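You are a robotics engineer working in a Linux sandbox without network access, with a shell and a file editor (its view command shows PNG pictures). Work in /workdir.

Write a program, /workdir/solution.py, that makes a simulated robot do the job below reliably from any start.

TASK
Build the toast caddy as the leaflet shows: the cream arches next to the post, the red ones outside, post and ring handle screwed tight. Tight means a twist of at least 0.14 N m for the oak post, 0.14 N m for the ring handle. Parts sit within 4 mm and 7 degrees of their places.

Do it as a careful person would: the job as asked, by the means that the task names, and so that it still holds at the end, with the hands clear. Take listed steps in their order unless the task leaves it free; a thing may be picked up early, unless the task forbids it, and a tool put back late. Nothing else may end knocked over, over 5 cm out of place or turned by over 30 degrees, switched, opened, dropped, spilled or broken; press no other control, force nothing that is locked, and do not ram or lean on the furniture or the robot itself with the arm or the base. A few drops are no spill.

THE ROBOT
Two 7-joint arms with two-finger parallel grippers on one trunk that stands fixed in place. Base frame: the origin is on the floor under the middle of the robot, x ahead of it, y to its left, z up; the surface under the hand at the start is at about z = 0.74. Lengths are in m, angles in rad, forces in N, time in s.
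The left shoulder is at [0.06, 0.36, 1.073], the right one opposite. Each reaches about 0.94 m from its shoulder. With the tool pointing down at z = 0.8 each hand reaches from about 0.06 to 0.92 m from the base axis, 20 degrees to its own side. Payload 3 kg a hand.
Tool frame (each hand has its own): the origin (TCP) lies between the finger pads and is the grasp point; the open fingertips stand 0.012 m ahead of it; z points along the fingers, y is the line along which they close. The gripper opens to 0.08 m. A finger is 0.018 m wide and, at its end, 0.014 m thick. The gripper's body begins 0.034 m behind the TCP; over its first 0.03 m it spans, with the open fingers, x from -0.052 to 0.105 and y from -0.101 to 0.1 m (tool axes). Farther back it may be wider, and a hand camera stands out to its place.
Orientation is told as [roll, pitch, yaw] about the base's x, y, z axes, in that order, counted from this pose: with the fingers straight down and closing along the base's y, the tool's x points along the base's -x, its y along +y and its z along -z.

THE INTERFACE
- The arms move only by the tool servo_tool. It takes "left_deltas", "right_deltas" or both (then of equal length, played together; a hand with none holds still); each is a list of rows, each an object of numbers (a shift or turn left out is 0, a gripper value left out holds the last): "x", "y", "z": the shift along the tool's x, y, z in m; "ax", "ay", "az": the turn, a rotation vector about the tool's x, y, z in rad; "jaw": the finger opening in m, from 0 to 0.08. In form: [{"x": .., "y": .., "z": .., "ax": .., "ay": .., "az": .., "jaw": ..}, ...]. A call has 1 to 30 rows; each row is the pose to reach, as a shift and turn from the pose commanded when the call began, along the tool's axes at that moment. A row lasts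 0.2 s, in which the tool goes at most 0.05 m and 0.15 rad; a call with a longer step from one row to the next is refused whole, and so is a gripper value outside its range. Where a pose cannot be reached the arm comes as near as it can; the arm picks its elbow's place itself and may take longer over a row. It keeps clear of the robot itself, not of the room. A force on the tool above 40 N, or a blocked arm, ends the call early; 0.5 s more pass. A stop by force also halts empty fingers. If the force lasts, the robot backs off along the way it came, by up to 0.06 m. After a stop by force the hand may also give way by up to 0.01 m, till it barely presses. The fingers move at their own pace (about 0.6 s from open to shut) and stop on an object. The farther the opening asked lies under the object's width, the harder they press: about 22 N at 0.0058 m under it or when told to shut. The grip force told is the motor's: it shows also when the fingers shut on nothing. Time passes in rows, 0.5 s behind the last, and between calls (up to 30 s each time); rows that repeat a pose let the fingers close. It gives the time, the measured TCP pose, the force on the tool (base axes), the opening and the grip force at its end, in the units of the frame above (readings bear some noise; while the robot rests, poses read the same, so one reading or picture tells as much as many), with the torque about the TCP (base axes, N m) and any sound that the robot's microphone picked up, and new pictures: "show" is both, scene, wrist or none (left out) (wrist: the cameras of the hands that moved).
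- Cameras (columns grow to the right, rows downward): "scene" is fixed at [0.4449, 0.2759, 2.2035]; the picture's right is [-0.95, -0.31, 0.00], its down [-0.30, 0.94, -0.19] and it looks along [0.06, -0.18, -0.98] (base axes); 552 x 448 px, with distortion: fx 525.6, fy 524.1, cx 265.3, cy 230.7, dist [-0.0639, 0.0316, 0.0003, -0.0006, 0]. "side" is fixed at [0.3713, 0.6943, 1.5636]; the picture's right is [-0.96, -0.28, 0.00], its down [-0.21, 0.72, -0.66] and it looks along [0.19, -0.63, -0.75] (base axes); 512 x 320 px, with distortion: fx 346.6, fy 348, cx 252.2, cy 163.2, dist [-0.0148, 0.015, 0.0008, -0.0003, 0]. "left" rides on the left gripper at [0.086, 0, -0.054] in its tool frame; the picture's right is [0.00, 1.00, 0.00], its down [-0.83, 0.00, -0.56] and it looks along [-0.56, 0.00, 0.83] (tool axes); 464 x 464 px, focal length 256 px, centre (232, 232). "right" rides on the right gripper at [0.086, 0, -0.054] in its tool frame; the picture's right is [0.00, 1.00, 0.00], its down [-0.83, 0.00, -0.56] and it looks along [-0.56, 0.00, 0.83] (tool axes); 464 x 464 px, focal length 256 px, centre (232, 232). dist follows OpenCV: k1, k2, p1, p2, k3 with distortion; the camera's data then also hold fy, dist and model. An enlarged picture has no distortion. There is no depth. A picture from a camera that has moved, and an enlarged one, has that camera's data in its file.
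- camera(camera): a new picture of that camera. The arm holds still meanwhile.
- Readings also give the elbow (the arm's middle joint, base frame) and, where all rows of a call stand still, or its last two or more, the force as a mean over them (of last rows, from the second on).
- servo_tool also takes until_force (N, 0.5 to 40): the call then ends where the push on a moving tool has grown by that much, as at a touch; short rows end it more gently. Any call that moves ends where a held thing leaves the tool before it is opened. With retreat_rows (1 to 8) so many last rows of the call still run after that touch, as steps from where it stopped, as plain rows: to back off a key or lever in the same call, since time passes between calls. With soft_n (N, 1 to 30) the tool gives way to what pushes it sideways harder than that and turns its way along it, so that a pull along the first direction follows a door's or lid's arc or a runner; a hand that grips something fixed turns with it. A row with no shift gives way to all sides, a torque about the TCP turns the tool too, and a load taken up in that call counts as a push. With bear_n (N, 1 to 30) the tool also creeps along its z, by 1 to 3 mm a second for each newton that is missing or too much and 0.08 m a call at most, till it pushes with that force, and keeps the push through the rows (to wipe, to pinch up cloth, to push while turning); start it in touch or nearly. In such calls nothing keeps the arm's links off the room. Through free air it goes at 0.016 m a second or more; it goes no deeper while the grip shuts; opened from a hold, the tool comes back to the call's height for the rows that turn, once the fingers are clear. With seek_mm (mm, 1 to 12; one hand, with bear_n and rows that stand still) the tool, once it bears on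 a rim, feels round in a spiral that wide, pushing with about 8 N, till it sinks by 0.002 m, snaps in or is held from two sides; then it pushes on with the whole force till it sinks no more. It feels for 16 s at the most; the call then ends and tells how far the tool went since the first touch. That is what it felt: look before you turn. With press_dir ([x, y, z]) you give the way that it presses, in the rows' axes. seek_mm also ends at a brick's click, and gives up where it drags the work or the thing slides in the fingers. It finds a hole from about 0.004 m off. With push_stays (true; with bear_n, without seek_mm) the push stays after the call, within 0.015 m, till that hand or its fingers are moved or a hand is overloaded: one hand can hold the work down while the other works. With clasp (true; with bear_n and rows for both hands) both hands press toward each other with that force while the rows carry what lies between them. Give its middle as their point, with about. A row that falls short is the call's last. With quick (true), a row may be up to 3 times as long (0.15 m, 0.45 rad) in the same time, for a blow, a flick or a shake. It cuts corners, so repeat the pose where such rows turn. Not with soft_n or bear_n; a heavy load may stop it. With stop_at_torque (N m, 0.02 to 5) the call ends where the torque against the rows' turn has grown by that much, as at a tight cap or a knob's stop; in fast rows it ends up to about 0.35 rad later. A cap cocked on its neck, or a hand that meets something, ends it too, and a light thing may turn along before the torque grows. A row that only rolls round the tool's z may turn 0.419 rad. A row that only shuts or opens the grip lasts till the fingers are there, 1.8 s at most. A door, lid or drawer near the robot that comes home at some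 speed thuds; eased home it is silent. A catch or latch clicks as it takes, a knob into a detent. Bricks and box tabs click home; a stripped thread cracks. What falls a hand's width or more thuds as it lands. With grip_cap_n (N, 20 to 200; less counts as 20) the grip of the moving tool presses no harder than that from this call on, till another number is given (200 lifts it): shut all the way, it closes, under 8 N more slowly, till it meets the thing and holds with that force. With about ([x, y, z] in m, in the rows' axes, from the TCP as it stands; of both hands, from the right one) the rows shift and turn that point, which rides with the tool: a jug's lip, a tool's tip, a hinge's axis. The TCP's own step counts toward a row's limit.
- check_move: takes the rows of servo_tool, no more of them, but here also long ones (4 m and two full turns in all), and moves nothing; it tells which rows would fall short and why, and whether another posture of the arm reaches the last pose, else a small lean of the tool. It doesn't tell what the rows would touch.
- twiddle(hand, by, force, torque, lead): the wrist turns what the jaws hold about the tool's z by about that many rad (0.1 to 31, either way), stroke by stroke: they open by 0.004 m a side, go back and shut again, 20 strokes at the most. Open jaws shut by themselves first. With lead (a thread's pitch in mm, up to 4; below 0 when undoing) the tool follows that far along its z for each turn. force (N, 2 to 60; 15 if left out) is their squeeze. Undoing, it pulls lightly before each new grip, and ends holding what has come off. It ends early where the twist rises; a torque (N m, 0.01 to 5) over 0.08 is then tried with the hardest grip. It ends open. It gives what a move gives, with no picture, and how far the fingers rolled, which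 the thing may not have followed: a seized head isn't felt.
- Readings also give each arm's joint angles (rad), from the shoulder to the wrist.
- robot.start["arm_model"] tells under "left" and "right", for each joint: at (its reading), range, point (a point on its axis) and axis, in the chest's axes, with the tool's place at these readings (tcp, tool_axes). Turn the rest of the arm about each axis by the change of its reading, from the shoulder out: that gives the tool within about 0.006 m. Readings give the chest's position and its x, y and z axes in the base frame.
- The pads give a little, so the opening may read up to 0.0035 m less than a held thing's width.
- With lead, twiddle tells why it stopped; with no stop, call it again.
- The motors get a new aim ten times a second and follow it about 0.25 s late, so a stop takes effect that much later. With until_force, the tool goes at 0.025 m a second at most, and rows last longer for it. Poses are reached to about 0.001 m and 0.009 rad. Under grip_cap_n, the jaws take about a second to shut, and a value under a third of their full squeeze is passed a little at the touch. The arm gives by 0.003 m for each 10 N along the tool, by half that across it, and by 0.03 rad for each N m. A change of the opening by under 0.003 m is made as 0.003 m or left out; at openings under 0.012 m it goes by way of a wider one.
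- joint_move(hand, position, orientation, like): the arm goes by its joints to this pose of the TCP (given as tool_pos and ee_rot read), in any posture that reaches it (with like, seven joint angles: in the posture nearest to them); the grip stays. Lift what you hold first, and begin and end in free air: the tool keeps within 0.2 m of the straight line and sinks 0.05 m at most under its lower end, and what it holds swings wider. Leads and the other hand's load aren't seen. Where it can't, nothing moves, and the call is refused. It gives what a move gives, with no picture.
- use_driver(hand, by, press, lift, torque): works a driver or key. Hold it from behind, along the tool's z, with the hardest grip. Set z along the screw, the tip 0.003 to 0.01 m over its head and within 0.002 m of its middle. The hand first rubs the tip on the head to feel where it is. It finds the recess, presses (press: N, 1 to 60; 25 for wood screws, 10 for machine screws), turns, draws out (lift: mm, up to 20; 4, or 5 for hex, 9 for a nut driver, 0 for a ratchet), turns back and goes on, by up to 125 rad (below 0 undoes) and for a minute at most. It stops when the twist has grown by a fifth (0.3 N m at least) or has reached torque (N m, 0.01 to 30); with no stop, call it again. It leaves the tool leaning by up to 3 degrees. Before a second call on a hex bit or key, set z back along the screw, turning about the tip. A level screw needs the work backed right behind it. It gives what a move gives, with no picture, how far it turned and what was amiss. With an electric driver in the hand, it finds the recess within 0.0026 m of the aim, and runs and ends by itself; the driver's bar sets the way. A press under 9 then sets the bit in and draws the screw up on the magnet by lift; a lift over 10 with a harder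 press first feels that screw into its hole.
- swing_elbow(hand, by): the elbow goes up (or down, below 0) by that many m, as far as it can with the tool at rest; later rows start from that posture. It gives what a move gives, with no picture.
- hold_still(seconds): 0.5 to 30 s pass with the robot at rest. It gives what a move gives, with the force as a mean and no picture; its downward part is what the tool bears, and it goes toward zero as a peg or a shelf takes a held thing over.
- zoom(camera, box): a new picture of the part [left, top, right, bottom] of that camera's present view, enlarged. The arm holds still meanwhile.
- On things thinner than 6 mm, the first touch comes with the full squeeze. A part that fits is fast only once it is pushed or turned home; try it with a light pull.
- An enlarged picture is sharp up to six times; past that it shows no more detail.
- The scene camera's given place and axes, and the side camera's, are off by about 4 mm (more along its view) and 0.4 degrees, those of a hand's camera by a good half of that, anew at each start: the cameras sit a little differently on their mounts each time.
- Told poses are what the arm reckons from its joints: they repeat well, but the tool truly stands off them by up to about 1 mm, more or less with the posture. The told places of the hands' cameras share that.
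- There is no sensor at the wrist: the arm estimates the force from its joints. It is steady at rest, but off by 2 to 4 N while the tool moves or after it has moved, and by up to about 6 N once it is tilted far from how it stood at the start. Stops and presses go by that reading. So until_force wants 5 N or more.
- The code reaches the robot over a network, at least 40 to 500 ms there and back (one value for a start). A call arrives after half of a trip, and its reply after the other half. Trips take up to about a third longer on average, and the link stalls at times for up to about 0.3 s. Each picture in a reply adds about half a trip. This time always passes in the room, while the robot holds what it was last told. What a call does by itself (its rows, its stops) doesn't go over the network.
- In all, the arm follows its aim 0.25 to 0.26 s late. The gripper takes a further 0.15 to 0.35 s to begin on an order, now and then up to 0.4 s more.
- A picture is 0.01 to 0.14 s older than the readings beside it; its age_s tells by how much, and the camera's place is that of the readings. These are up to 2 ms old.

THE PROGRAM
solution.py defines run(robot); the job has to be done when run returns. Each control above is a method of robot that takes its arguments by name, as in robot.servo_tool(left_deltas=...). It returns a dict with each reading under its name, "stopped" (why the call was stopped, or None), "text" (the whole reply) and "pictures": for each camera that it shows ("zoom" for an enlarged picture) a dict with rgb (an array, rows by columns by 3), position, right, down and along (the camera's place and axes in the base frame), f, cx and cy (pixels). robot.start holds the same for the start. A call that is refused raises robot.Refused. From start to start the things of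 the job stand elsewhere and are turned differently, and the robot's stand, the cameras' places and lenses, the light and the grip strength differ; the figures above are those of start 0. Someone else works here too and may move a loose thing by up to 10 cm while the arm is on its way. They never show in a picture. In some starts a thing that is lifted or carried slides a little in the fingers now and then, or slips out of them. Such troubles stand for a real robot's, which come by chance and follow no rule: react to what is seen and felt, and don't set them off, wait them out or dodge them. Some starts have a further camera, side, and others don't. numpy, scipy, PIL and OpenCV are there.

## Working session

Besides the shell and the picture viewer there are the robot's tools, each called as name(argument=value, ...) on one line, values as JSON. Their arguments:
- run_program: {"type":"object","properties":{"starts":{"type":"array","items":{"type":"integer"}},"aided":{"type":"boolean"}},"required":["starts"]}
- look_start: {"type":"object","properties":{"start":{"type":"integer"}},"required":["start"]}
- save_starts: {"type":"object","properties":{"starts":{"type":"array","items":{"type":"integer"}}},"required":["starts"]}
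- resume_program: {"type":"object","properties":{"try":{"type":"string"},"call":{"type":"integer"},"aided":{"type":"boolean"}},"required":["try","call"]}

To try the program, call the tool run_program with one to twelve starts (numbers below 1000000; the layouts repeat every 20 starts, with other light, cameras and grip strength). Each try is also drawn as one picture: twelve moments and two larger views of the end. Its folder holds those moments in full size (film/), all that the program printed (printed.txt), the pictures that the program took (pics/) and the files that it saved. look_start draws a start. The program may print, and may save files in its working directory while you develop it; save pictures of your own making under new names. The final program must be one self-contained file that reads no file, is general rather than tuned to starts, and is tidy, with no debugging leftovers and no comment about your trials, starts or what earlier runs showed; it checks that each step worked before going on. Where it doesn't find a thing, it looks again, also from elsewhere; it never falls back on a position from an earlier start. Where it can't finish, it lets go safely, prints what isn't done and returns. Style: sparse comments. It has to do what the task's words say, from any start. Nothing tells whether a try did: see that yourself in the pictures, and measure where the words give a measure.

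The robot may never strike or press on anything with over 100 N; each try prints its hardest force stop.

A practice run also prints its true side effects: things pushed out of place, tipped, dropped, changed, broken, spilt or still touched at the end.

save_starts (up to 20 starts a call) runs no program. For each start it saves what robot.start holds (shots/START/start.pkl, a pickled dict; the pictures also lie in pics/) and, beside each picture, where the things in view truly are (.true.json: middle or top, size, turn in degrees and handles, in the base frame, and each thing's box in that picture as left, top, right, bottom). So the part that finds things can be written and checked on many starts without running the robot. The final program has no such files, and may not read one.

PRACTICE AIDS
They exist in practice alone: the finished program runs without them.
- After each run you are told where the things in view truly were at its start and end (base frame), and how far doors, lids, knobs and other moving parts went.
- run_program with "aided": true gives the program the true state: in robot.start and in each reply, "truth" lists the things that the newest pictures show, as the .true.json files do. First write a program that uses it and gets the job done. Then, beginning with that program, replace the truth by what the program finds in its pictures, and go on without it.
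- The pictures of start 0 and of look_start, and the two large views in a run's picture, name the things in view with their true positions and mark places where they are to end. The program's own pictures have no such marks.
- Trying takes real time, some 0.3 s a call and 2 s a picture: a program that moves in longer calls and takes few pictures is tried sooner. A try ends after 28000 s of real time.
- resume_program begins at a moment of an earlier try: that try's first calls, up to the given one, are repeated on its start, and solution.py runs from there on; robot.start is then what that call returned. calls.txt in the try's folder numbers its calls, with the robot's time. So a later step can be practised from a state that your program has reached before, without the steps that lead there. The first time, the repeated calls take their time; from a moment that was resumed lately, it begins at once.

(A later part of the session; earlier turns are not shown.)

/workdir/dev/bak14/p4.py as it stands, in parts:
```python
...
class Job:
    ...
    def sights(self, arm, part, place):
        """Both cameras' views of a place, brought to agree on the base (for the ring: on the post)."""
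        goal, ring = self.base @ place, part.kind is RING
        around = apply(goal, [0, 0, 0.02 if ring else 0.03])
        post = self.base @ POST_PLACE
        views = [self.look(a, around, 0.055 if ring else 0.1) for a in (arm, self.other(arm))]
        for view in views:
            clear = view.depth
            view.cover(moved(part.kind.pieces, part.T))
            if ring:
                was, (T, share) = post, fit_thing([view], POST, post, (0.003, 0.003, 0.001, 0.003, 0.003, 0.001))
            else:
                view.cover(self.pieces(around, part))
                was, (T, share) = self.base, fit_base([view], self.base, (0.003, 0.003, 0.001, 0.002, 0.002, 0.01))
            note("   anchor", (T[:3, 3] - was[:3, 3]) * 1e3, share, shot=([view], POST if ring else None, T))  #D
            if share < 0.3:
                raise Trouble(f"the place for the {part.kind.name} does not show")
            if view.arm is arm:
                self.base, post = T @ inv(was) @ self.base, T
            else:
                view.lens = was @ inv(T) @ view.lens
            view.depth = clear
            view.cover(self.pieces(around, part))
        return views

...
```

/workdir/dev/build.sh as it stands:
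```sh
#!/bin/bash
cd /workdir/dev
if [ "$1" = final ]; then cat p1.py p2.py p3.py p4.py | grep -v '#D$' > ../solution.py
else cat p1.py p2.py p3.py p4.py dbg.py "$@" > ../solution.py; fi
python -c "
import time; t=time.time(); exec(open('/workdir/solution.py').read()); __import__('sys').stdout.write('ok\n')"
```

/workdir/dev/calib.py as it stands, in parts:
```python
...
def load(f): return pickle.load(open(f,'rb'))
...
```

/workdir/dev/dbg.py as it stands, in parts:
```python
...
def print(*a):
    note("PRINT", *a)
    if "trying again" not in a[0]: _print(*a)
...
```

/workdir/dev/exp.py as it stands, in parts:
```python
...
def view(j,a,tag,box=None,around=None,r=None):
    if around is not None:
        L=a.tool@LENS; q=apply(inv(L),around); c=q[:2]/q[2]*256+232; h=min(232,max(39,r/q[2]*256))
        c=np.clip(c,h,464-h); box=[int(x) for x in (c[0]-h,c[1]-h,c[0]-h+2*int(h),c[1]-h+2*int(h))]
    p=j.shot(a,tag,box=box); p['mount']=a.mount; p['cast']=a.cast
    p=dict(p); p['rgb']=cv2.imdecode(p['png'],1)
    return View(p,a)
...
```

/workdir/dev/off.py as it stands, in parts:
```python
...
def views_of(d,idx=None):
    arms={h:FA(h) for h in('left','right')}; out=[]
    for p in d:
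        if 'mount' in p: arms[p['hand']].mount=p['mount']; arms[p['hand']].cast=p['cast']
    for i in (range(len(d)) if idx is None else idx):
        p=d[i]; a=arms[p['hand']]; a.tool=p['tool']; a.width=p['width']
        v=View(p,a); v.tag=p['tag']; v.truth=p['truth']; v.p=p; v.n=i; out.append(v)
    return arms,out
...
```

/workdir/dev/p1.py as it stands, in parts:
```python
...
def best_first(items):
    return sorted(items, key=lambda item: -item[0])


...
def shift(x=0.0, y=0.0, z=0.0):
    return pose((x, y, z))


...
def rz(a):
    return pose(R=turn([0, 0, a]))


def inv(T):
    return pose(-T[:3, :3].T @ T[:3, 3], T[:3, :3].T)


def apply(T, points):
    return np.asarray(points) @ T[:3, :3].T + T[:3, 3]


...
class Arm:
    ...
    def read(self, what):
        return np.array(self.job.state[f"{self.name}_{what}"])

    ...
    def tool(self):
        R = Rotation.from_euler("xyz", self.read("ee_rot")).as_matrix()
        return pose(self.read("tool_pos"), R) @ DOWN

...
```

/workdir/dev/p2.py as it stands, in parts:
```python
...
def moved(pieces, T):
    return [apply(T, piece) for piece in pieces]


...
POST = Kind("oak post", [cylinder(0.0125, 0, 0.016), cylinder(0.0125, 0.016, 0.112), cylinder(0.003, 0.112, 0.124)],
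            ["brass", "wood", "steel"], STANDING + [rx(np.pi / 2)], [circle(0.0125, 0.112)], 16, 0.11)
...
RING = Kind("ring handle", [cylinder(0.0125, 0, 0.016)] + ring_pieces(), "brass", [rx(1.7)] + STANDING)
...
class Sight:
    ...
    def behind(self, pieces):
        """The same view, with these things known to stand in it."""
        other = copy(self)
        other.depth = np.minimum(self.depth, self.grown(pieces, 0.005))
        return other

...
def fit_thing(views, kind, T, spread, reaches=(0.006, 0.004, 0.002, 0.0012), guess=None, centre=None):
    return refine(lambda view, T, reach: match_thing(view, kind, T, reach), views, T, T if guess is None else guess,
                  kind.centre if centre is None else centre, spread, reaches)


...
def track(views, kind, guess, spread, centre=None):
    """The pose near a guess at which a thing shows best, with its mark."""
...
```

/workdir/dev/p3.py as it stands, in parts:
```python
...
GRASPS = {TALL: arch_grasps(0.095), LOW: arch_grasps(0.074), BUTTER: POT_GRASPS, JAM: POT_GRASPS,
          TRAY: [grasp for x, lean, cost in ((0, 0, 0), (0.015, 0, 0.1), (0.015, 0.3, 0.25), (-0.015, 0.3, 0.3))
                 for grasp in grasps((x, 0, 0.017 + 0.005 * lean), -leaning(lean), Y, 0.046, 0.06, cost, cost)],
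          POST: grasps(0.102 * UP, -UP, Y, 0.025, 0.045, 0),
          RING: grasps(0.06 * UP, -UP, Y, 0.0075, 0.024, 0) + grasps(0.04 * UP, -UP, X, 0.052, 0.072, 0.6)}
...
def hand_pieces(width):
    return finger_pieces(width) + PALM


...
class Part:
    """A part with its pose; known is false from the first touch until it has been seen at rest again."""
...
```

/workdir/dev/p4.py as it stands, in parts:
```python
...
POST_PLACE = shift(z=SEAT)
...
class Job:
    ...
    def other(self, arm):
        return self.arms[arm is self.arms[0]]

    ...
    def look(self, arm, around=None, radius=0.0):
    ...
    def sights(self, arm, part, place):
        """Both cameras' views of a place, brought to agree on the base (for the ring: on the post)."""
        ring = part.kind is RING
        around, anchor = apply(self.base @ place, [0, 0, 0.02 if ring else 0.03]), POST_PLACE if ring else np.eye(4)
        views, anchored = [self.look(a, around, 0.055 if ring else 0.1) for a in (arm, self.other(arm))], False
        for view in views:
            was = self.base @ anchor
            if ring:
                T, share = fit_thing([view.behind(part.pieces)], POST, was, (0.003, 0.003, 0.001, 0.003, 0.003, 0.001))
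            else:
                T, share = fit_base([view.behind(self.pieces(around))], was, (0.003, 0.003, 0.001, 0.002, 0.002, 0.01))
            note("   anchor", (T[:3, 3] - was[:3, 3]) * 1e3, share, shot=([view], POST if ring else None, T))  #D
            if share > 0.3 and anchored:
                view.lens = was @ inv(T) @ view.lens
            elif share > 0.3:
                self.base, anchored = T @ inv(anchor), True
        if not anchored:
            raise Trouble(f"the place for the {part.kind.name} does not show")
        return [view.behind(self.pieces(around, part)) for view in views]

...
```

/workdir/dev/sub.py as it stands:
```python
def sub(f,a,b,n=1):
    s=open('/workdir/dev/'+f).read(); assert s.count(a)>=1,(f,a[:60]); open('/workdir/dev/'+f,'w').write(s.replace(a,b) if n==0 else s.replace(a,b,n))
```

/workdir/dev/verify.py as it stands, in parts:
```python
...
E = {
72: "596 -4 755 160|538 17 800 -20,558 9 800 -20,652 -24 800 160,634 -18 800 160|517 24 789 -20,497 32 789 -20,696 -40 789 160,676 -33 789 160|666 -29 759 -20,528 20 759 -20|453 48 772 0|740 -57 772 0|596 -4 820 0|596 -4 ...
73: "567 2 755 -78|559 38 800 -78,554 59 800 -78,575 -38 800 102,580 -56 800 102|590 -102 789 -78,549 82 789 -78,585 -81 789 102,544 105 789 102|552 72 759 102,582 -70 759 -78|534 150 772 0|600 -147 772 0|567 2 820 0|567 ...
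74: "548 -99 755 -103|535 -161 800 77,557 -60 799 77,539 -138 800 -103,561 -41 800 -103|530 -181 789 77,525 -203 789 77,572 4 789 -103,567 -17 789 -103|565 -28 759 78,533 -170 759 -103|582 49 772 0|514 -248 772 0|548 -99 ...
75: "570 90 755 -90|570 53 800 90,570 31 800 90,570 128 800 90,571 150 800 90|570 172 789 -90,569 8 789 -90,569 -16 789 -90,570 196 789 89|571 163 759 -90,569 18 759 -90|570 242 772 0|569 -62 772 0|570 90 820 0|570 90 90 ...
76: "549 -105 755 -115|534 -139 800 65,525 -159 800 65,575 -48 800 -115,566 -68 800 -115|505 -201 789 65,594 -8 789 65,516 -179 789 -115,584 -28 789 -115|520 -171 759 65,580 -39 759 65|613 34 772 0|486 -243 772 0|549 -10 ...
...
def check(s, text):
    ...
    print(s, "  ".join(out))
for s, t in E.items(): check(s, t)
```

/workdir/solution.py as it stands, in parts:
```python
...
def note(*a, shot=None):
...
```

```bash
cd /workdir/dev; python - <<'E'
from sub import sub
sub('p4.py','''        views, anchored = [self.look(a, around, 0.055 if ring else 0.1) for a in (arm, self.other(arm))], False
''','''        views = [self.look(a, around, 0.055 if ring else 0.1) for a in (arm, self.other(arm))]
        enough, anchored = 0.6 if ring else 0.3, False
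''')
sub('p4.py','''            if share > 0.3 and anchored:
                view.lens = was @ inv(T) @ view.lens
            elif share > 0.3:
''','''            if share > enough and anchored:
                view.lens = was @ inv(T) @ view.lens
            elif share > enough:
''')
E
cat > t_ra.py <<'E'
exec(open('off.py').read())
d=load('../runs/029_start77/data.pkl')
for own in (31,33,35,37,39,48,50,65):
  for enough in (0.3,0.6):
    arms,views=views_of(d,[own,own+1])
    tr={t['name']:t for t in d[own]['truth']+d[own+1]['truth']}
    base=shift(0.630,0.118,0.7393)@rz(np.radians(3)); tool=d[own]['tool']; grip=inv(GRASPS[RING][0].pose)
    part=Part(RING,tool@grip); anchored=False
    for k,v in enumerate(views):
        o=d[own+1-k]; views[k]=v=v.behind(moved(hand_pieces(o['width']),o['tool']))
        was=base@POST_PLACE
        T,share=fit_thing([v.behind(part.pieces)],POST,was,(0.003,0.003,0.001,0.003,0.003,0.001))
        if share>enough and anchored: v.lens=was@inv(T)@v.lens
        elif share>enough: base,anchored=T@inv(POST_PLACE),True
    closing=np.abs(grip[1,:3])>0.7
    spread=np.r_[np.where(closing,0.001,0.004),np.where(closing,0.07,0.008)]
    mark,T=track(views,RING,part.T,spread,inv(grip)[:3,3])
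    if mark<1.5*RING.sure: mark,T=best_first([(mark,T),track(views,RING,part.T,2.5*spread,inv(grip)[:3,3])])[0]
    rel=(apply(T,RING.centre)-apply(base@POST_PLACE,POST.centre))*1e3
    print(own,enough,round(mark,2),'rel',rel,'true',(np.array(tr['ring handle']['centre'])-tr['oak post']['centre'])*1e3,'tilt',round(np.degrees(np.arccos(T[2,2])),1),tr['ring handle']['tilt'])
E
python t_ra.py
```

```text
31 0.3 0.73 rel [ -2.95   0.3  120.06] true [ -5.  -1. 121.] tilt 0.3 5
31 0.6 0.85 rel [ -5.03  -1.73 122.26] true [ -5.  -1. 121.] tilt 5.8 5
33 0.3 0.73 rel [  0.27   0.8  120.3 ] true [ -2.   0. 121.] tilt 1.4 6
33 0.6 0.83 rel [ -1.48  -0.92 122.35] true [ -2.   0. 121.] tilt 6.1 6
35 0.3 0.74 rel [  1.2   -0.29 120.14] true [ -1.  -2. 121.] tilt 0.5 6
35 0.6 0.82 rel [ -0.79  -2.28 122.12] true [ -1.  -2. 121.] tilt 5.7 6
37 0.3 0.89 rel [ -1.84   0.54 121.  ] true [ -3.   0. 121.] tilt 8.5 8
37 0.6 0.89 rel [ -1.84   0.54 121.  ] true [ -3.   0. 121.] tilt 8.5 8
39 0.3 0.73 rel [  0.93   0.95 120.32] true [  0.   0. 120.] tilt 2.7 6
39 0.6 0.84 rel [ -0.23  -0.39 121.53] true [  0.   0. 120.] tilt 6.9 6
48 0.3 0.9 rel [ -4.79   0.16 121.5 ] true [ -6.   0. 121.] tilt 8.0 7
48 0.6 0.9 rel [ -4.79   0.16 121.5 ] true [ -6.   0. 121.] tilt 8.0 7
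50 0.3 0.74 rel [ -0.18   0.07 120.88] true [ -2.  -1. 121.] tilt 0.9 6
50 0.6 0.77 rel [ -1.32  -2.01 122.87] true [ -2.  -1. 121.] tilt 6.9 6
65 0.3 0.87 rel [ -5.91  -0.74 121.1 ] true [ -7.  -1. 121.] tilt 8.3 8
65 0.6 0.87 rel [ -5.91  -0.74 121.1 ] true [ -7.  -1. 121.] tilt 8.3 8
```

```bash
cd /workdir/dev; ./build.sh final; mkdir -p bak30; cp p?.py bak30/; cp ../solution.py bak30/solution_final.py; diff bak26/solution_final.py ../solution.py; awk 'length>125' ../solution.py; grep -c "note(\|#D\|TW\b" ../solution.py; md5sum ../solution.py
```

```text
ok
1625c1625,1626
<         views, anchored = [self.look(a, around, 0.055 if ring else 0.1) for a in (arm, self.other(arm))], False
---
>         views = [self.look(a, around, 0.055 if ring else 0.1) for a in (arm, self.other(arm))]
>         enough, anchored = 0.6 if ring else 0.3, False
1632c1633
<             if share > 0.3 and anchored:
---
>             if share > enough and anchored:
1634c1635
<             elif share > 0.3:
---
>             elif share > enough:
1709c1710,1711
<         arm.play([part.T @ rz(a) @ grasp.pose for a in np.linspace(-back, 0, int(abs(back) / 0.135) + 2)])
---
>         first, *rest = (part.T @ rz(a) @ grasp.pose for a in np.linspace(-back, 0, int(abs(back) / 0.135) + 2))
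>         arm.play(arm.path([first]) + rest)
1717a1720,1722
>         if part.kind is RING and not part.turned:
>             # The ring ends the way round that it meets its thread, so it settles there before it is turned.
>             self.regrip(arm, place)
0
8efdeb83bf1e22f81d14cdffcf3de43a  ../solution.py
```

run_program(starts=[84,85,86,87,88,89,90,91,92,93,94,95])

```text
start 84: the program ran to its end; ended at 1017 s after 550 calls; force stops 0; side effects: none; picture: runs/030_start84/film.png
truly, at the start (base frame, m): toast caddy base middle [0.61, 0.004, 0.755], turned 140.0 degrees; tall arch middle [0.524, 0.323, 0.795], turned -86.0 degrees; tall arch middle [0.529, 0.253, 0.795], turned -86.0 degrees; low arch middle [0.521, 0.358, 0.785], turned -86.0 degrees; low arch middle [0.526, 0.288, 0.785], turned -86.0 degrees; tall arch middle [0.52, -0.287, 0.795], turned -90.0 degrees; tall arch middle [0.52, -0.322, 0.795], turned -90.0 degrees; low arch middle [0.52, -0.252, 0.785], turned -90.0 degrees; low arch middle [0.52, -0.357, 0.785], turned -90.0 degrees; crumb tray middle [0.671, 0.336, 0.755], turned 138.0 degrees; butter pot middle [0.556, 0.412, 0.768], turned -97.0 degrees; crumb tray middle [0.685, -0.283, 0.755], turned -56.0 degrees; jam pot middle [0.71, -0.37, 0.768], turned -90.0 degrees; oak post middle [0.627, 0.409, 0.81], turned -86.0 degrees; ring handle middle [0.565, -0.504, 0.749], turned -95.0 degrees; teal drying board middle [0.598, 0.332, 0.753], turned -86.0 degrees
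truly, at the end (base frame, m): toast caddy base middle [0.608, 0.004, 0.755], turned 139.0 degrees; tall arch middle [0.58, 0.029, 0.8], turned -41.0 degrees; tall arch middle [0.638, -0.022, 0.8], turned -41.0 degrees; low arch middle [0.528, 0.073, 0.789], turned -41.0 degrees; low arch middle [0.544, 0.059, 0.789], turned -41.0 degrees; tall arch middle [0.656, -0.036, 0.8], turned 139.0 degrees; tall arch middle [0.563, 0.043, 0.8], turned 139.0 degrees; low arch middle [0.673, -0.05, 0.789], turned 139.0 degrees; low arch middle [0.689, -0.064, 0.789], turned 139.0 degrees; crumb tray middle [0.553, 0.051, 0.759], turned 140.0 degrees; butter pot middle [0.492, 0.103, 0.772], turned -60.0 degrees; crumb tray middle [0.664, -0.043, 0.759], turned -40.0 degrees; jam pot middle [0.724, -0.094, 0.772], turned 28.0 degrees; oak post middle [0.608, 0.004, 0.82], turned -127.0 degrees; ring handle middle [0.608, 0.004, 0.903], turned 140.0 degrees; teal drying board middle [0.595, -0.325, 0.753], turned -90.0 degrees
The toast caddy is built.

start 85: the program ran to its end; ended at 962 s after 543 calls; force stops 0; side effects: none; picture: runs/030_start85/film.png
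truly, at the start (base frame, m): toast caddy base middle [0.63, 0.05, 0.755], turned -90.0 degrees; tall arch middle [0.52, 0.372, 0.795], turned -90.0 degrees; tall arch middle [0.52, 0.302, 0.795], turned -90.0 degrees; low arch middle [0.52, 0.407, 0.785], turned -90.0 degrees; low arch middle [0.52, 0.337, 0.785], turned -90.0 degrees; tall arch middle [0.52, -0.237, 0.795], turned -90.0 degrees; tall arch middle [0.52, -0.272, 0.795], turned -90.0 degrees; low arch middle [0.52, -0.202, 0.785], turned -90.0 degrees; low arch middle [0.52, -0.307, 0.785], turned -90.0 degrees; crumb tray middle [0.685, 0.298, 0.755], turned 117.0 degrees; butter pot middle [0.484, 0.494, 0.765], turned -40.0 degrees; crumb tray middle [0.676, -0.198, 0.755], turned -150.0 degrees; jam pot middle [0.71, -0.32, 0.768], turned -90.0 degrees; oak post middle [0.63, 0.45, 0.81], turned -90.0 degrees; ring handle middle [0.544, -0.357, 0.757], turned -107.0 degrees; teal drying board middle [0.595, -0.275, 0.753], turned -90.0 degrees
truly, at the end (base frame, m): toast caddy base middle [0.632, 0.048, 0.755], turned -90.0 degrees; tall arch middle [0.632, -0.012, 0.8], turned 90.0 degrees; tall arch middle [0.632, 0.085, 0.8], turned 90.0 degrees; low arch middle [0.632, 0.154, 0.789], turned -90.0 degrees; low arch middle [0.632, 0.13, 0.789], turned -90.0 degrees; tall arch middle [0.633, 0.107, 0.8], turned 90.0 degrees; tall arch middle [0.632, 0.01, 0.8], turned -90.0 degrees; low arch middle [0.631, -0.058, 0.789], turned -90.0 degrees; low arch middle [0.631, -0.034, 0.789], turned -90.0 degrees; crumb tray middle [0.633, 0.12, 0.759], turned 89.0 degrees; butter pot middle [0.633, 0.2, 0.772], turned 16.0 degrees; crumb tray middle [0.631, -0.025, 0.759], turned 90.0 degrees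; jam pot middle [0.631, -0.105, 0.772], turned -161.0 degrees; oak post middle [0.632, 0.048, 0.82], turned 15.0 degrees; ring handle middle [0.632, 0.048, 0.903], turned -90.0 degrees; teal drying board middle [0.595, 0.375, 0.753], turned -90.0 degrees
The toast caddy is built.

start 86: the program ran to its end; ended at 1061 s after 592 calls; force stops 0; side effects: none; picture: runs/030_start86/film.png
truly, at the start (base frame, m): toast caddy base middle [0.562, 0.044, 0.755], turned 5.0 degrees; tall arch middle [0.475, 0.375, 0.795], turned -96.0 degrees; tall arch middle [0.468, 0.306, 0.795], turned -96.0 degrees; low arch middle [0.479, 0.41, 0.785], turned -96.0 degrees; low arch middle [0.472, 0.341, 0.785], turned -96.0 degrees; tall arch middle [0.47, -0.237, 0.795], turned -90.0 degrees; tall arch middle [0.47, -0.272, 0.795], turned -90.0 degrees; low arch middle [0.47, -0.202, 0.785], turned -90.0 degrees; low arch middle [0.47, -0.307, 0.785], turned -90.0 degrees; crumb tray middle [0.591, 0.289, 0.755], turned 97.0 degrees; butter pot middle [0.687, 0.358, 0.768], turned -146.0 degrees; crumb tray middle [0.6, -0.23, 0.755], turned -90.0 degrees; jam pot middle [0.495, -0.141, 0.76], turned -15.0 degrees; oak post middle [0.593, 0.441, 0.81], turned -96.0 degrees; ring handle middle [0.55, -0.365, 0.76], turned 116.0 degrees; teal drying board middle [0.545, -0.275, 0.753], turned -90.0 degrees
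truly, at the end (base frame, m): toast caddy base middle [0.562, 0.045, 0.755], turned 5.0 degrees; tall arch middle [0.621, 0.05, 0.8], turned 5.0 degrees; tall arch middle [0.599, 0.048, 0.8], turned 5.0 degrees; low arch middle [0.667, 0.054, 0.789], turned 6.0 degrees; low arch middle [0.644, 0.052, 0.789], turned 5.0 degrees; tall arch middle [0.503, 0.04, 0.8], turned -175.0 degrees; tall arch middle [0.522, 0.041, 0.8], turned -175.0 degrees; low arch middle [0.48, 0.038, 0.789], turned -175.0 degrees; low arch middle [0.457, 0.035, 0.789], turned -175.0 degrees; crumb tray middle [0.635, 0.051, 0.759], turned -175.0 degrees; butter pot middle [0.715, 0.058, 0.772], turned -149.0 degrees; crumb tray middle [0.49, 0.038, 0.759], turned -175.0 degrees; jam pot middle [0.41, 0.03, 0.772], turned -174.0 degrees; oak post middle [0.562, 0.045, 0.82], turned 63.0 degrees; ring handle middle [0.562, 0.045, 0.903], turned -174.0 degrees; teal drying board middle [0.55, 0.37, 0.753], turned -96.0 degrees
The toast caddy is built.

start 87: the program ran to its end; ended at 1255 s after 719 calls; force stops 0; side effects: none; picture: runs/030_start87/film.png
truly, at the start (base frame, m): toast caddy base middle [0.569, 0.09, 0.755], turned -88.0 degrees; tall arch middle [0.42, 0.422, 0.795], turned -90.0 degrees; tall arch middle [0.42, 0.352, 0.795], turned -90.0 degrees; low arch middle [0.42, 0.457, 0.785], turned -90.0 degrees; low arch middle [0.42, 0.387, 0.785], turned -90.0 degrees; tall arch middle [0.423, -0.184, 0.795], turned -91.0 degrees; tall arch middle [0.422, -0.219, 0.795], turned -91.0 degrees; low arch middle [0.423, -0.149, 0.785], turned -91.0 degrees; low arch middle [0.422, -0.254, 0.785], turned -91.0 degrees; crumb tray middle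 [0.571, 0.333, 0.755], turned 6.0 degrees; butter pot middle [0.603, 0.515, 0.768], turned -119.0 degrees; crumb tray middle [0.534, -0.219, 0.755], turned -75.0 degrees; jam pot middle [0.611, -0.27, 0.768], turned -91.0 degrees; oak post middle [0.53, 0.5, 0.81], turned -90.0 degrees; ring handle middle [0.532, -0.323, 0.757], turned 165.0 degrees; teal drying board middle [0.495, 0.425, 0.753], turned -90.0 degrees
truly, at the end (base frame, m): toast caddy base middle [0.57, 0.092, 0.755], turned -89.0 degrees; tall arch middle [0.571, 0.052, 0.8], turned -89.0 degrees; tall arch middle [0.569, 0.132, 0.799], turned -88.0 degrees; low arch middle [0.568, 0.176, 0.789], turned -89.0 degrees; low arch middle [0.567, 0.198, 0.789], turned -89.0 degrees; tall arch middle [0.569, 0.152, 0.8], turned 91.0 degrees; tall arch middle [0.572, 0.03, 0.8], turned 91.0 degrees; low arch middle [0.572, 0.009, 0.789], turned -89.0 degrees; low arch middle [0.573, -0.013, 0.789], turned 91.0 degrees; crumb tray middle [0.572, 0.02, 0.759], turned 91.0 degrees; butter pot middle [0.566, 0.245, 0.772], turned -152.0 degrees; crumb tray middle [0.569, 0.165, 0.759], turned -89.0 degrees; jam pot middle [0.574, -0.061, 0.772], turned 179.0 degrees; oak post middle [0.57, 0.092, 0.82], turned -77.0 degrees; ring handle middle [0.57, 0.092, 0.903], turned -88.0 degrees; teal drying board middle [0.495, 0.425, 0.753], turned -90.0 degrees
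the crumb tray slipped out of the fingers; trying again
the fingers met something on the way to the crumb tray; trying again
the crumb tray does not go in; trying again
the fingers met something on the way to the ring handle; trying again
The toast caddy is built.

start 88: the program ran to its end; ended at 1176 s after 538 calls; force stops 0; side effects: none; picture: runs/030_start88/film.png
truly, at the start (base frame, m): toast caddy base middle [0.48, -0.1, 0.755], turned -90.0 degrees; tall arch middle [0.365, 0.21, 0.795], turned -85.0 degrees; tall arch middle [0.372, 0.14, 0.795], turned -85.0 degrees; low arch middle [0.362, 0.245, 0.785], turned -85.0 degrees; low arch middle [0.368, 0.175, 0.785], turned -85.0 degrees; tall arch middle [0.364, -0.376, 0.795], turned -89.0 degrees; tall arch middle [0.365, -0.411, 0.795], turned -89.0 degrees; low arch middle [0.363, -0.341, 0.785], turned -89.0 degrees; low arch middle [0.365, -0.446, 0.785], turned -89.0 degrees; crumb tray middle [0.567, 0.21, 0.755], turned 166.0 degrees; butter pot middle [0.59, 0.134, 0.768], turned 7.0 degrees; crumb tray middle [0.537, -0.348, 0.755], turned 0.0 degrees; jam pot middle [0.556, -0.456, 0.768], turned -89.0 degrees; oak post middle [0.468, 0.297, 0.81], turned -85.0 degrees; ring handle middle [0.341, -0.529, 0.752], turned 173.0 degrees; teal drying board middle [0.44, -0.413, 0.753], turned -89.0 degrees
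truly, at the end (base frame, m): toast caddy base middle [0.483, -0.101, 0.755], turned -90.0 degrees; tall arch middle [0.483, -0.042, 0.8], turned 90.0 degrees; tall arch middle [0.483, -0.064, 0.8], turned -90.0 degrees; low arch middle [0.483, 0.004, 0.789], turned -90.0 degrees; low arch middle [0.484, -0.019, 0.789], turned -90.0 degrees; tall arch middle [0.483, -0.161, 0.8], turned -90.0 degrees; tall arch middle [0.482, -0.141, 0.8], turned -90.0 degrees; low arch middle [0.482, -0.207, 0.789], turned -90.0 degrees; low arch middle [0.483, -0.183, 0.789], turned -90.0 degrees; crumb tray middle [0.483, -0.028, 0.759], turned 89.0 degrees; butter pot middle [0.484, 0.052, 0.772], turned 38.0 degrees; crumb tray middle [0.483, -0.174, 0.759], turned -91.0 degrees; jam pot middle [0.482, -0.254, 0.772], turned -85.0 degrees; oak post middle [0.483, -0.101, 0.82], turned -142.0 degrees; ring handle middle [0.483, -0.101, 0.903], turned 89.0 degrees; teal drying board middle [0.44, -0.413, 0.753], turned -89.0 degrees
The toast caddy is built.

start 89: the program ran to its end; ended at 1058 s after 606 calls; force stops 0; side effects: none; picture: runs/030_start89/film.png
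truly, at the start (base frame, m): toast caddy base middle [0.674, -0.042, 0.755], turned -89.0 degrees; tall arch middle [0.574, 0.288, 0.795], turned -95.0 degrees; tall arch middle [0.568, 0.218, 0.795], turned -95.0 degrees; low arch middle [0.577, 0.323, 0.785], turned -95.0 degrees; low arch middle [0.571, 0.253, 0.785], turned -95.0 degrees; tall arch middle [0.566, -0.322, 0.795], turned -89.0 degrees; tall arch middle [0.567, -0.357, 0.795], turned -89.0 degrees; low arch middle [0.566, -0.287, 0.785], turned -89.0 degrees; low arch middle [0.567, -0.392, 0.785], turned -89.0 degrees; crumb tray middle [0.751, 0.207, 0.755], turned 85.0 degrees; butter pot middle [0.816, 0.332, 0.767], turned -65.0 degrees; crumb tray middle [0.75, -0.308, 0.755], turned 153.0 degrees; jam pot middle [0.757, -0.403, 0.768], turned -89.0 degrees; oak post middle [0.691, 0.355, 0.81], turned -95.0 degrees; ring handle middle [0.683, -0.444, 0.757], turned -146.0 degrees; teal drying board middle [0.642, -0.359, 0.753], turned -89.0 degrees
truly, at the end (base frame, m): toast caddy base middle [0.675, -0.044, 0.755], turned -90.0 degrees; tall arch middle [0.675, 0.015, 0.8], turned 90.0 degrees; tall arch middle [0.675, -0.104, 0.8], turned 90.0 degrees; low arch middle [0.675, 0.062, 0.789], turned 91.0 degrees; low arch middle [0.675, 0.038, 0.789], turned 90.0 degrees; tall arch middle [0.675, -0.007, 0.8], turned 90.0 degrees; tall arch middle [0.676, -0.084, 0.8], turned 90.0 degrees; low arch middle [0.676, -0.128, 0.789], turned 90.0 degrees; low arch middle [0.676, -0.15, 0.789], turned 90.0 degrees; crumb tray middle [0.675, 0.028, 0.759], turned 90.0 degrees; butter pot middle [0.673, 0.109, 0.772], turned -133.0 degrees; crumb tray middle [0.675, -0.117, 0.759],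 turned -89.0 degrees; jam pot middle [0.677, -0.196, 0.772], turned 22.0 degrees; oak post middle [0.675, -0.044, 0.82], turned 88.0 degrees; ring handle middle [0.675, -0.044, 0.903], turned 90.0 degrees; teal drying board middle [0.642, -0.359, 0.753], turned -89.0 degrees
the cream arch slipped out of the fingers; trying again
the ring handle slipped out of the fingers; trying again
The toast caddy is built.

start 90: the program ran to its end; ended at 1031 s after 545 calls; force stops 0; side effects: none; picture: runs/030_start90/film.png
truly, at the start (base frame, m): toast caddy base middle [0.671, 0.103, 0.755], turned 133.0 degrees; tall arch middle [0.57, 0.422, 0.795], turned -90.0 degrees; tall arch middle [0.57, 0.352, 0.795], turned -90.0 degrees; low arch middle [0.57, 0.457, 0.785], turned -90.0 degrees; low arch middle [0.57, 0.387, 0.785], turned -90.0 degrees; tall arch middle [0.572, -0.181, 0.795], turned -92.0 degrees; tall arch middle [0.57, -0.216, 0.795], turned -92.0 degrees; low arch middle [0.573, -0.146, 0.785], turned -92.0 degrees; low arch middle [0.569, -0.25, 0.785], turned -92.0 degrees; crumb tray middle [0.771, 0.399, 0.755], turned -169.0 degrees; butter pot middle [0.77, 0.543, 0.765], turned 126.0 degrees; crumb tray middle [0.734, -0.174, 0.755], turned 36.0 degrees; jam pot middle [0.758, -0.271, 0.768], turned -92.0 degrees; oak post middle [0.68, 0.5, 0.81], turned -90.0 degrees; ring handle middle [0.582, -0.307, 0.757], turned -99.0 degrees; teal drying board middle [0.645, -0.221, 0.753], turned -92.0 degrees
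truly, at the end (base frame, m): toast caddy base middle [0.644, 0.131, 0.755], turned 133.0 degrees; tall arch middle [0.684, 0.087, 0.8], turned -47.0 degrees; tall arch middle [0.671, 0.102, 0.8], turned -47.0 degrees; low arch middle [0.701, 0.069, 0.789], turned -47.0 degrees; low arch middle [0.588, 0.192, 0.789], turned -47.0 degrees; tall arch middle [0.619, 0.159, 0.8], turned 133.0 degrees; tall arch middle [0.604, 0.175, 0.8], turned 133.0 degrees; low arch middle [0.716, 0.053, 0.789], turned 133.0 degrees; low arch middle [0.572, 0.209, 0.789], turned 133.0 degrees; crumb tray middle [0.693, 0.078, 0.759], turned -47.0 degrees; butter pot middle [0.539, 0.243, 0.772], turned -6.0 degrees; crumb tray middle [0.595, 0.184, 0.759], turned 133.0 degrees; jam pot middle [0.748, 0.02, 0.772], turned 4.0 degrees; oak post middle [0.644, 0.131, 0.82], turned 47.0 degrees; ring handle middle [0.644, 0.131, 0.903], turned 134.0 degrees; teal drying board middle [0.645, 0.425, 0.753], turned -90.0 degrees
The toast caddy is built.

start 91: the program ran to its end; ended at 1107 s after 550 calls; force stops 0; side effects: none; picture: runs/030_start91/film.png
truly, at the start (base frame, m): toast caddy base middle [0.658, -0.055, 0.755], turned 179.0 degrees; tall arch middle [0.579, 0.287, 0.795], turned -90.0 degrees; tall arch middle [0.579, 0.217, 0.795], turned -90.0 degrees; low arch middle [0.579, 0.322, 0.785], turned -90.0 degrees; low arch middle [0.579, 0.252, 0.785], turned -90.0 degrees; tall arch middle [0.574, -0.306, 0.795], turned -101.0 degrees; tall arch middle [0.568, -0.34, 0.795], turned -101.0 degrees; low arch middle [0.581, -0.271, 0.785], turned -101.0 degrees; low arch middle [0.562, -0.374, 0.785], turned -101.0 degrees; crumb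 tray middle [0.732, 0.26, 0.755], turned 158.0 degrees; butter pot middle [0.564, 0.374, 0.768], turned -98.0 degrees; crumb tray middle [0.694, -0.245, 0.753], turned -120.0 degrees; jam pot middle [0.748, -0.387, 0.768], turned -114.0 degrees; oak post middle [0.688, 0.366, 0.81], turned -90.0 degrees; ring handle middle [0.646, -0.477, 0.754], turned 15.0 degrees; teal drying board middle [0.654, 0.291, 0.753], turned -90.0 degrees
truly, at the end (base frame, m): toast caddy base middle [0.618, -0.05, 0.755], turned 177.0 degrees; tall arch middle [0.581, -0.047, 0.8], turned -3.0 degrees; tall arch middle [0.559, -0.047, 0.8], turned -3.0 degrees; low arch middle [0.512, -0.044, 0.789], turned -3.0 degrees; low arch middle [0.536, -0.045, 0.789], turned -3.0 degrees; tall arch middle [0.656, -0.051, 0.8], turned 177.0 degrees; tall arch middle [0.678, -0.053, 0.8], turned 177.0 degrees; low arch middle [0.724, -0.056, 0.789], turned 177.0 degrees; low arch middle [0.702, -0.054, 0.789], turned 177.0 degrees; crumb tray middle [0.691, -0.054, 0.759], turned 177.0 degrees; butter pot middle [0.466, -0.041, 0.772], turned 50.0 degrees; crumb tray middle [0.545, -0.045, 0.759], turned 177.0 degrees; jam pot middle [0.771, -0.059, 0.772], turned 128.0 degrees; oak post middle [0.618, -0.05, 0.82], turned 31.0 degrees; ring handle middle [0.618, -0.05, 0.903], turned 177.0 degrees; teal drying board middle [0.641, -0.357, 0.753], turned -101.0 degrees
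The toast caddy is built.

start 92: the program ran to its end; ended at 1088 s after 539 calls; force stops 0; side effects: none; picture: runs/030_start92/film.png
truly, at the start (base frame, m): toast caddy base middle [0.596, -0.004, 0.755], turned 160.0 degrees; tall arch middle [0.532, 0.401, 0.795], turned -90.0 degrees; tall arch middle [0.532, 0.331, 0.795], turned -90.0 degrees; low arch middle [0.532, 0.436, 0.785], turned -90.0 degrees; low arch middle [0.532, 0.366, 0.785], turned -90.0 degrees; tall arch middle [0.551, -0.226, 0.795], turned -96.0 degrees; tall arch middle [0.547, -0.261, 0.795], turned -96.0 degrees; low arch middle [0.554, -0.191, 0.785], turned -96.0 degrees; low arch middle [0.543, -0.295, 0.785], turned -96.0 degrees; crumb tray middle [0.632, 0.213, 0.747], turned -143.0 degrees; butter pot middle [0.752, 0.265, 0.76], turned -163.0 degrees; crumb tray middle [0.69, -0.207, 0.755], turned 129.0 degrees; jam pot middle [0.693, -0.307, 0.768], turned 64.0 degrees; oak post middle [0.642, 0.479, 0.81], turned -90.0 degrees; ring handle middle [0.643, -0.38, 0.757], turned -178.0 degrees; teal drying board middle [0.621, -0.271, 0.753], turned -96.0 degrees
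truly, at the end (base frame, m): toast caddy base middle [0.597, -0.004, 0.755], turned 161.0 degrees; tall arch middle [0.54, 0.016, 0.8], turned -19.0 degrees; tall arch middle [0.557, 0.011, 0.8], turned -19.0 degrees; low arch middle [0.517, 0.024, 0.789], turned -19.0 degrees; low arch middle [0.497, 0.032, 0.789], turned -19.0 degrees; tall arch middle [0.653, -0.023, 0.8], turned 161.0 degrees; tall arch middle [0.632, -0.016, 0.8], turned 161.0 degrees; low arch middle [0.697, -0.039, 0.789], turned 160.0 degrees; low arch middle [0.674, -0.031, 0.789], turned 161.0 degrees; crumb tray middle [0.665, -0.028, 0.759], turned -20.0 degrees; butter pot middle [0.452, 0.048, 0.772], turned -166.0 degrees; crumb tray middle [0.527, 0.021, 0.759], turned -19.0 degrees; jam pot middle [0.74, -0.055, 0.772], turned 169.0 degrees; oak post middle [0.597, -0.004, 0.82], turned 76.0 degrees; ring handle middle [0.597, -0.004, 0.903], turned -19.0 degrees; teal drying board middle [0.607, 0.404, 0.753], turned -90.0 degrees
The toast caddy is built.

start 93: the program ran to its end; ended at 1120 s after 627 calls; force stops 0; side effects: none; picture: runs/030_start93/film.png
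truly, at the start (base frame, m): toast caddy base middle [0.566, 0.003, 0.755], turned -77.0 degrees; tall arch middle [0.42, 0.322, 0.795], turned -90.0 degrees; tall arch middle [0.42, 0.252, 0.795], turned -90.0 degrees; low arch middle [0.42, 0.357, 0.785], turned -90.0 degrees; low arch middle [0.42, 0.287, 0.785], turned -90.0 degrees; tall arch middle [0.42, -0.287, 0.795], turned -90.0 degrees; tall arch middle [0.42, -0.322, 0.795], turned -90.0 degrees; low arch middle [0.42, -0.252, 0.785], turned -90.0 degrees; low arch middle [0.42, -0.357, 0.785], turned -90.0 degrees; crumb tray middle [0.55, 0.322, 0.755], turned -74.0 degrees; butter pot middle [0.627, 0.445, 0.765], turned -55.0 degrees; crumb tray middle [0.577, -0.269, 0.755], turned -52.0 degrees; jam pot middle [0.556, -0.366, 0.768], turned -93.0 degrees; oak post middle [0.53, 0.4, 0.81], turned -90.0 degrees; ring handle middle [0.46, -0.461, 0.751], turned 27.0 degrees; teal drying board middle [0.495, 0.325, 0.753], turned -90.0 degrees
truly, at the end (base frame, m): toast caddy base middle [0.567, 0.003, 0.755], turned -77.0 degrees; tall arch middle [0.558, 0.042, 0.8], turned -77.0 degrees; tall arch middle [0.581, -0.058, 0.8], turned -77.0 degrees; low arch middle [0.591, -0.102, 0.789], turned -77.0 degrees; low arch middle [0.549, 0.083, 0.789], turned -77.0 degrees; tall arch middle [0.576, -0.036, 0.8], turned 103.0 degrees; tall arch middle [0.555, 0.061, 0.8], turned 103.0 degrees; low arch middle [0.586, -0.079, 0.789], turned 103.0 degrees; low arch middle [0.545, 0.107, 0.789], turned 102.0 degrees; crumb tray middle [0.551, 0.074, 0.759], turned 103.0 degrees; butter pot middle [0.534, 0.152, 0.772], turned 136.0 degrees; crumb tray middle [0.584, -0.068, 0.759], turned -77.0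 degrees; jam pot middle [0.601, -0.146, 0.772], turned -117.0 degrees; oak post middle [0.567, 0.003, 0.82], turned 59.0 degrees; ring handle middle [0.567, 0.003, 0.903], turned -77.0 degrees; teal drying board middle [0.495, 0.325, 0.753], turned -90.0 degrees
the oak post is not where it was; trying again
the cream arch does not show in its place; trying again
The toast caddy is built.

start 94: the program ran to its end; ended at 1028 s after 542 calls; force stops 0; side effects: none; picture: runs/030_start94/film.png
truly, at the start (base frame, m): toast caddy base middle [0.546, -0.095, 0.755], turned -102.0 degrees; tall arch middle [0.42, 0.233, 0.795], turned -87.0 degrees; tall arch middle [0.423, 0.163, 0.795], turned -87.0 degrees; low arch middle [0.418, 0.268, 0.785], turned -87.0 degrees; low arch middle [0.422, 0.198, 0.785], turned -87.0 degrees; tall arch middle [0.42, -0.387, 0.795], turned -90.0 degrees; tall arch middle [0.42, -0.422, 0.795], turned -90.0 degrees; low arch middle [0.42, -0.352, 0.785], turned -90.0 degrees; low arch middle [0.42, -0.457, 0.785], turned -90.0 degrees; crumb tray middle [0.62, 0.204, 0.755], turned 148.0 degrees; butter pot middle [0.594, 0.307, 0.768], turned 34.0 degrees; crumb tray middle [0.594, -0.354, 0.755], turned 161.0 degrees; jam pot middle [0.601, -0.445, 0.768], turned 83.0 degrees; oak post middle [0.526, 0.316, 0.81], turned -87.0 degrees; ring handle middle [0.484, -0.592, 0.749], turned 148.0 degrees; teal drying board middle [0.495, -0.425, 0.753], turned -90.0 degrees
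truly, at the end (base frame, m): toast caddy base middle [0.547, -0.096, 0.755], turned -103.0 degrees; tall arch middle [0.534, -0.154, 0.8], turned 77.0 degrees; tall arch middle [0.555, -0.059, 0.8], turned 77.0 degrees; low arch middle [0.524, -0.199, 0.789], turned 77.0 degrees; low arch middle [0.57, 0.007, 0.789], turned 77.0 degrees; tall arch middle [0.538, -0.135, 0.8], turned -103.0 degrees; tall arch middle [0.559, -0.038, 0.8], turned -103.0 degrees; low arch middle [0.528, -0.178, 0.789], turned -103.0 degrees; low arch middle [0.564, -0.016, 0.789], turned -103.0 degrees; crumb tray middle [0.563, -0.025, 0.759], turned 77.0 degrees; butter pot middle [0.58, 0.053, 0.772], turned 135.0 degrees; crumb tray middle [0.531, -0.167, 0.759], turned 78.0 degrees; jam pot middle [0.513, -0.245, 0.772], turned 111.0 degrees; oak post middle [0.547, -0.096, 0.82], turned -121.0 degrees; ring handle middle [0.547, -0.096, 0.903], turned 77.0 degrees; teal drying board middle [0.495, -0.424, 0.753], turned -90.0 degrees
The toast caddy is built.

start 95: the program ran to its end; ended at 1079 s after 594 calls; force stops 0; side effects: none; picture: runs/030_start95/film.png
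truly, at the start (base frame, m): toast caddy base middle [0.569, 0.091, 0.755], turned -90.0 degrees; tall arch middle [0.471, 0.425, 0.795], turned -89.0 degrees; tall arch middle [0.473, 0.355, 0.795], turned -89.0 degrees; low arch middle [0.471, 0.46, 0.785], turned -89.0 degrees; low arch middle [0.472, 0.39, 0.785], turned -89.0 degrees; tall arch middle [0.484, -0.183, 0.795], turned -90.0 degrees; tall arch middle [0.483, -0.218, 0.795], turned -90.0 degrees; low arch middle [0.484, -0.148, 0.785], turned -90.0 degrees; low arch middle [0.483, -0.253, 0.785], turned -90.0 degrees; crumb tray middle [0.594, 0.338, 0.755], turned 169.0 degrees; butter pot middle [0.686, 0.442, 0.768], turned 30.0 degrees; crumb tray middle [0.64, -0.152, 0.755], turned 150.0 degrees; jam pot middle [0.635, -0.254, 0.768], turned 177.0 degrees; oak post middle [0.58, 0.505, 0.81], turned -89.0 degrees; ring handle middle [0.52, -0.332, 0.752], turned 174.0 degrees; teal drying board middle [0.558, -0.221, 0.753], turned -90.0 degrees
truly, at the end (base frame, m): toast caddy base middle [0.568, 0.092, 0.755], turned -90.0 degrees; tall arch middle [0.568, 0.032, 0.8], turned 90.0 degrees; tall arch middle [0.568, 0.054, 0.8], turned 90.0 degrees; low arch middle [0.568, 0.174, 0.789], turned -90.0 degrees; low arch middle [0.568, 0.197, 0.789], turned -90.0 degrees; tall arch middle [0.568, 0.151, 0.8], turned 90.0 degrees; tall arch middle [0.568, 0.132, 0.8], turned 90.0 degrees; low arch middle [0.568, 0.007, 0.789], turned 90.0 degrees; low arch middle [0.567, -0.015, 0.789], turned -90.0 degrees; crumb tray middle [0.568, 0.164, 0.759], turned -90.0 degrees; butter pot middle [0.569, 0.245, 0.772], turned -67.0 degrees; crumb tray middle [0.568, 0.019, 0.759], turned -90.0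 degrees; jam pot middle [0.567, -0.061, 0.772], turned -122.0 degrees; oak post middle [0.568, 0.092, 0.82], turned 12.0 degrees; ring handle middle [0.568, 0.092, 0.903], turned -90.0 degrees; teal drying board middle [0.546, 0.429, 0.753], turned -89.0 degrees
the ring handle is not where it was; trying again
The toast caddy is built.
```

```bash
cd /workdir; python - <<'E'
src=open('dev/verify.py').read().replace('for s, t in E.items(): check(s, t)','')
exec(src)
F={
84:"608 4 755 139|580 29 800 -41,638 -22 800 -41,656 -36 800 139,563 43 800 139|528 73 789 -41,544 59 789 -41,673 -50 789 139,689 -64 789 139|553 51 759 140,664 -43 759 -40|492 103 772 0|724 -94 772 0|608 4 820 0|608 4 903 140",
85:"632 48 755 -90|632 -12 800 90,632 85 800 90,633 107 800 90,632 10 800 -90|632 154 789 -90,632 130 789 -90,631 -58 789 -90,631 -34 789 -90|633 120 759 89,631 -25 759 90|633 200 772 0|631 -105 772 0|632 48 820 0|632 48 903 -90",
86:"562 45 755 5|621 50 800 5,599 48 800 5,503 40 800 -175,522 41 800 -175|667 54 789 6,644 52 789 5,480 38 789 -175,457 35 789 -175|635 51 759 -175,490 38 759 -175|715 58 772 0|410 30 772 0|562 45 820 0|562 45 903 -174",
87:"570 92 755 -89|571 52 800 -89,569 132 799 -88,569 152 800 91,572 30 800 91|568 176 789 -89,567 198 789 -89,572 9 789 -89,573 -13 789 91|572 20 759 91,569 165 759 -89|566 245 772 0|574 -61 772 0|570 92 820 0|570 92 903 -88",
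88:"483 -101 755 -90|483 -42 800 90,483 -64 800 -90,483 -161 800 -90,482 -141 800 -90|483 4 789 -90,484 -19 789 -90,482 -207 789 -90,483 -183 789 -90|483 -28 759 89,483 -174 759 -91|484 52 772 0|482 -254 772 0|483 -101 820 0|483 -101 903 89",
89:"675 -44 755 -90|675 15 800 90,675 -104 800 90,675 -7 800 90,676 -84 800 90|675 62 789 91,675 38 789 90,676 -128 789 90,676 -150 789 90|675 28 759 90,675 -117 759 -89|673 109 772 0|677 -196 772 0|675 -44 820 0|675 -44 903 90",
90:"644 131 755 133|684 87 800 -47,671 102 800 -47,619 159 800 133,604 175 800 133|701 69 789 -47,588 192 789 -47,716 53 789 133,572 209 789 133|693 78 759 -47,595 184 759 133|539 243 772 0|748 20 772 0|644 131 820 0|644 131 903 134",
91:"618 -50 755 177|581 -47 800 -3,559 -47 800 -3,656 -51 800 177,678 -53 800 177|512 -44 789 -3,536 -45 789 -3,724 -56 789 177,702 -54 789 177|691 -54 759 177,545 -45 759 177|466 -41 772 0|771 -59 772 0|618 -50 820 0|618 -50 903 177",
92:"597 -4 755 161|540 16 800 -19,557 11 800 -19,653 -23 800 161,632 -16 800 161|517 24 789 -19,497 32 789 -19,697 -39 789 160,674 -31 789 161|665 -28 759 -20,527 21 759 -19|452 48 772 0|740 -55 772 0|597 -4 820 0|597 -4 903 -19",
93:"567 3 755 -77|558 42 800 -77,581 -58 800 -77,576 -36 800 103,555 61 800 103|591 -102 789 -77,549 83 789 -77,586 -79 789 103,545 107 789 102|551 74 759 103,584 -68 759 -77|534 152 772 0|601 -146 772 0|567 3 820 0|567 3 903 -77",
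94:"547 -96 755 -103|534 -154 800 77,555 -59 800 77,538 -135 800 -103,559 -38 800 -103|524 -199 789 77,570 7 789 77,528 -178 789 -103,564 -16 789 -103|563 -25 759 77,531 -167 759 78|580 53 772 0|513 -245 772 0|547 -96 820 0|547 -96 903 77",
95:"568 92 755 -90|568 32 800 90,568 54 800 90,568 151 800 90,568 132 800 90|568 174 789 -90,568 197 789 -90,568 7 789 90,567 -15 789 -90|568 164 759 -90,568 19 759 -90|569 245 772 0|567 -61 772 0|568 92 820 0|568 92 903 -90"}
for s,t in F.items(): check(s,t)
E
md5sum solution.py runs/030_start84/solution.py; grep -n "open(\|pickle\|truth\|imwrite" solution.py; cat runs/030_start*/printed.txt | sort | uniq -c
```

```text
84 tall 2.7/0  low 1.3/0  tray 0.7/1  butter 0.5/0  jam 1.4/0  post 0.0/0  ring 0.0/1
85 tall 3.1/0  low 2.1/0  tray 1.1/1  butter 1.0/0  jam 0.0/0  post 0.0/0  ring 0.0/0
86 tall 3.0/0  low 1.8/1  tray 0.8/0  butter 1.2/0  jam 1.1/0  post 0.0/0  ring 0.0/1
87 tall 2.1/1  low 1.0/0  tray 1.0/0  butter 0.1/0  jam 0.1/0  post 0.0/0  ring 0.0/1
88 tall 3.1/0  low 2.1/0  tray 0.5/1  butter 0.0/0  jam 0.0/0  post 0.0/0  ring 0.0/1
89 tall 3.1/0  low 2.1/1  tray 1.2/1  butter 0.7/0  jam 1.2/0  post 0.0/0  ring 0.0/0
90 tall 2.7/0  low 1.5/0  tray 1.0/0  butter 0.5/0  jam 0.9/0  post 0.0/0  ring 0.0/1
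91 tall 3.0/0  low 1.9/0  tray 0.7/0  butter 0.7/0  jam 0.3/0  post 0.0/0  ring 0.0/0
92 tall 3.1/0  low 2.4/1  tray 1.3/1  butter 1.2/0  jam 1.2/0  post 0.0/0  ring 0.0/0
93 tall 3.0/0  low 2.0/1  tray 1.0/0  butter 0.6/0  jam 0.5/0  post 0.0/0  ring 0.0/0
94 tall 3.0/0  low 2.4/0  tray 0.2/1  butter 0.6/0  jam 0.5/0  post 0.0/0  ring 0.0/0
95 tall 3.1/0  low 2.1/0  tray 1.1/0  butter 0.0/0  jam 0.0/0  post 0.0/0  ring 0.0/0
8efdeb83bf1e22f81d14cdffcf3de43a  solution.py
8efdeb83bf1e22f81d14cdffcf3de43a  runs/030_start84/solution.py
     12 The toast caddy is built.
      1 the cream arch does not show in its place; trying again
      1 the cream arch slipped out of the fingers; trying again
      1 the crumb tray does not go in; trying again
      1 the crumb tray slipped out of the fingers; trying again
      1 the fingers met something on the way to the crumb tray; trying again
      1 the fingers met something on the way to the ring handle; trying again
      1 the oak post is not where it was; trying again
      1 the ring handle is not where it was; trying again
      1 the ring handle slipped out of the fingers; trying again
```

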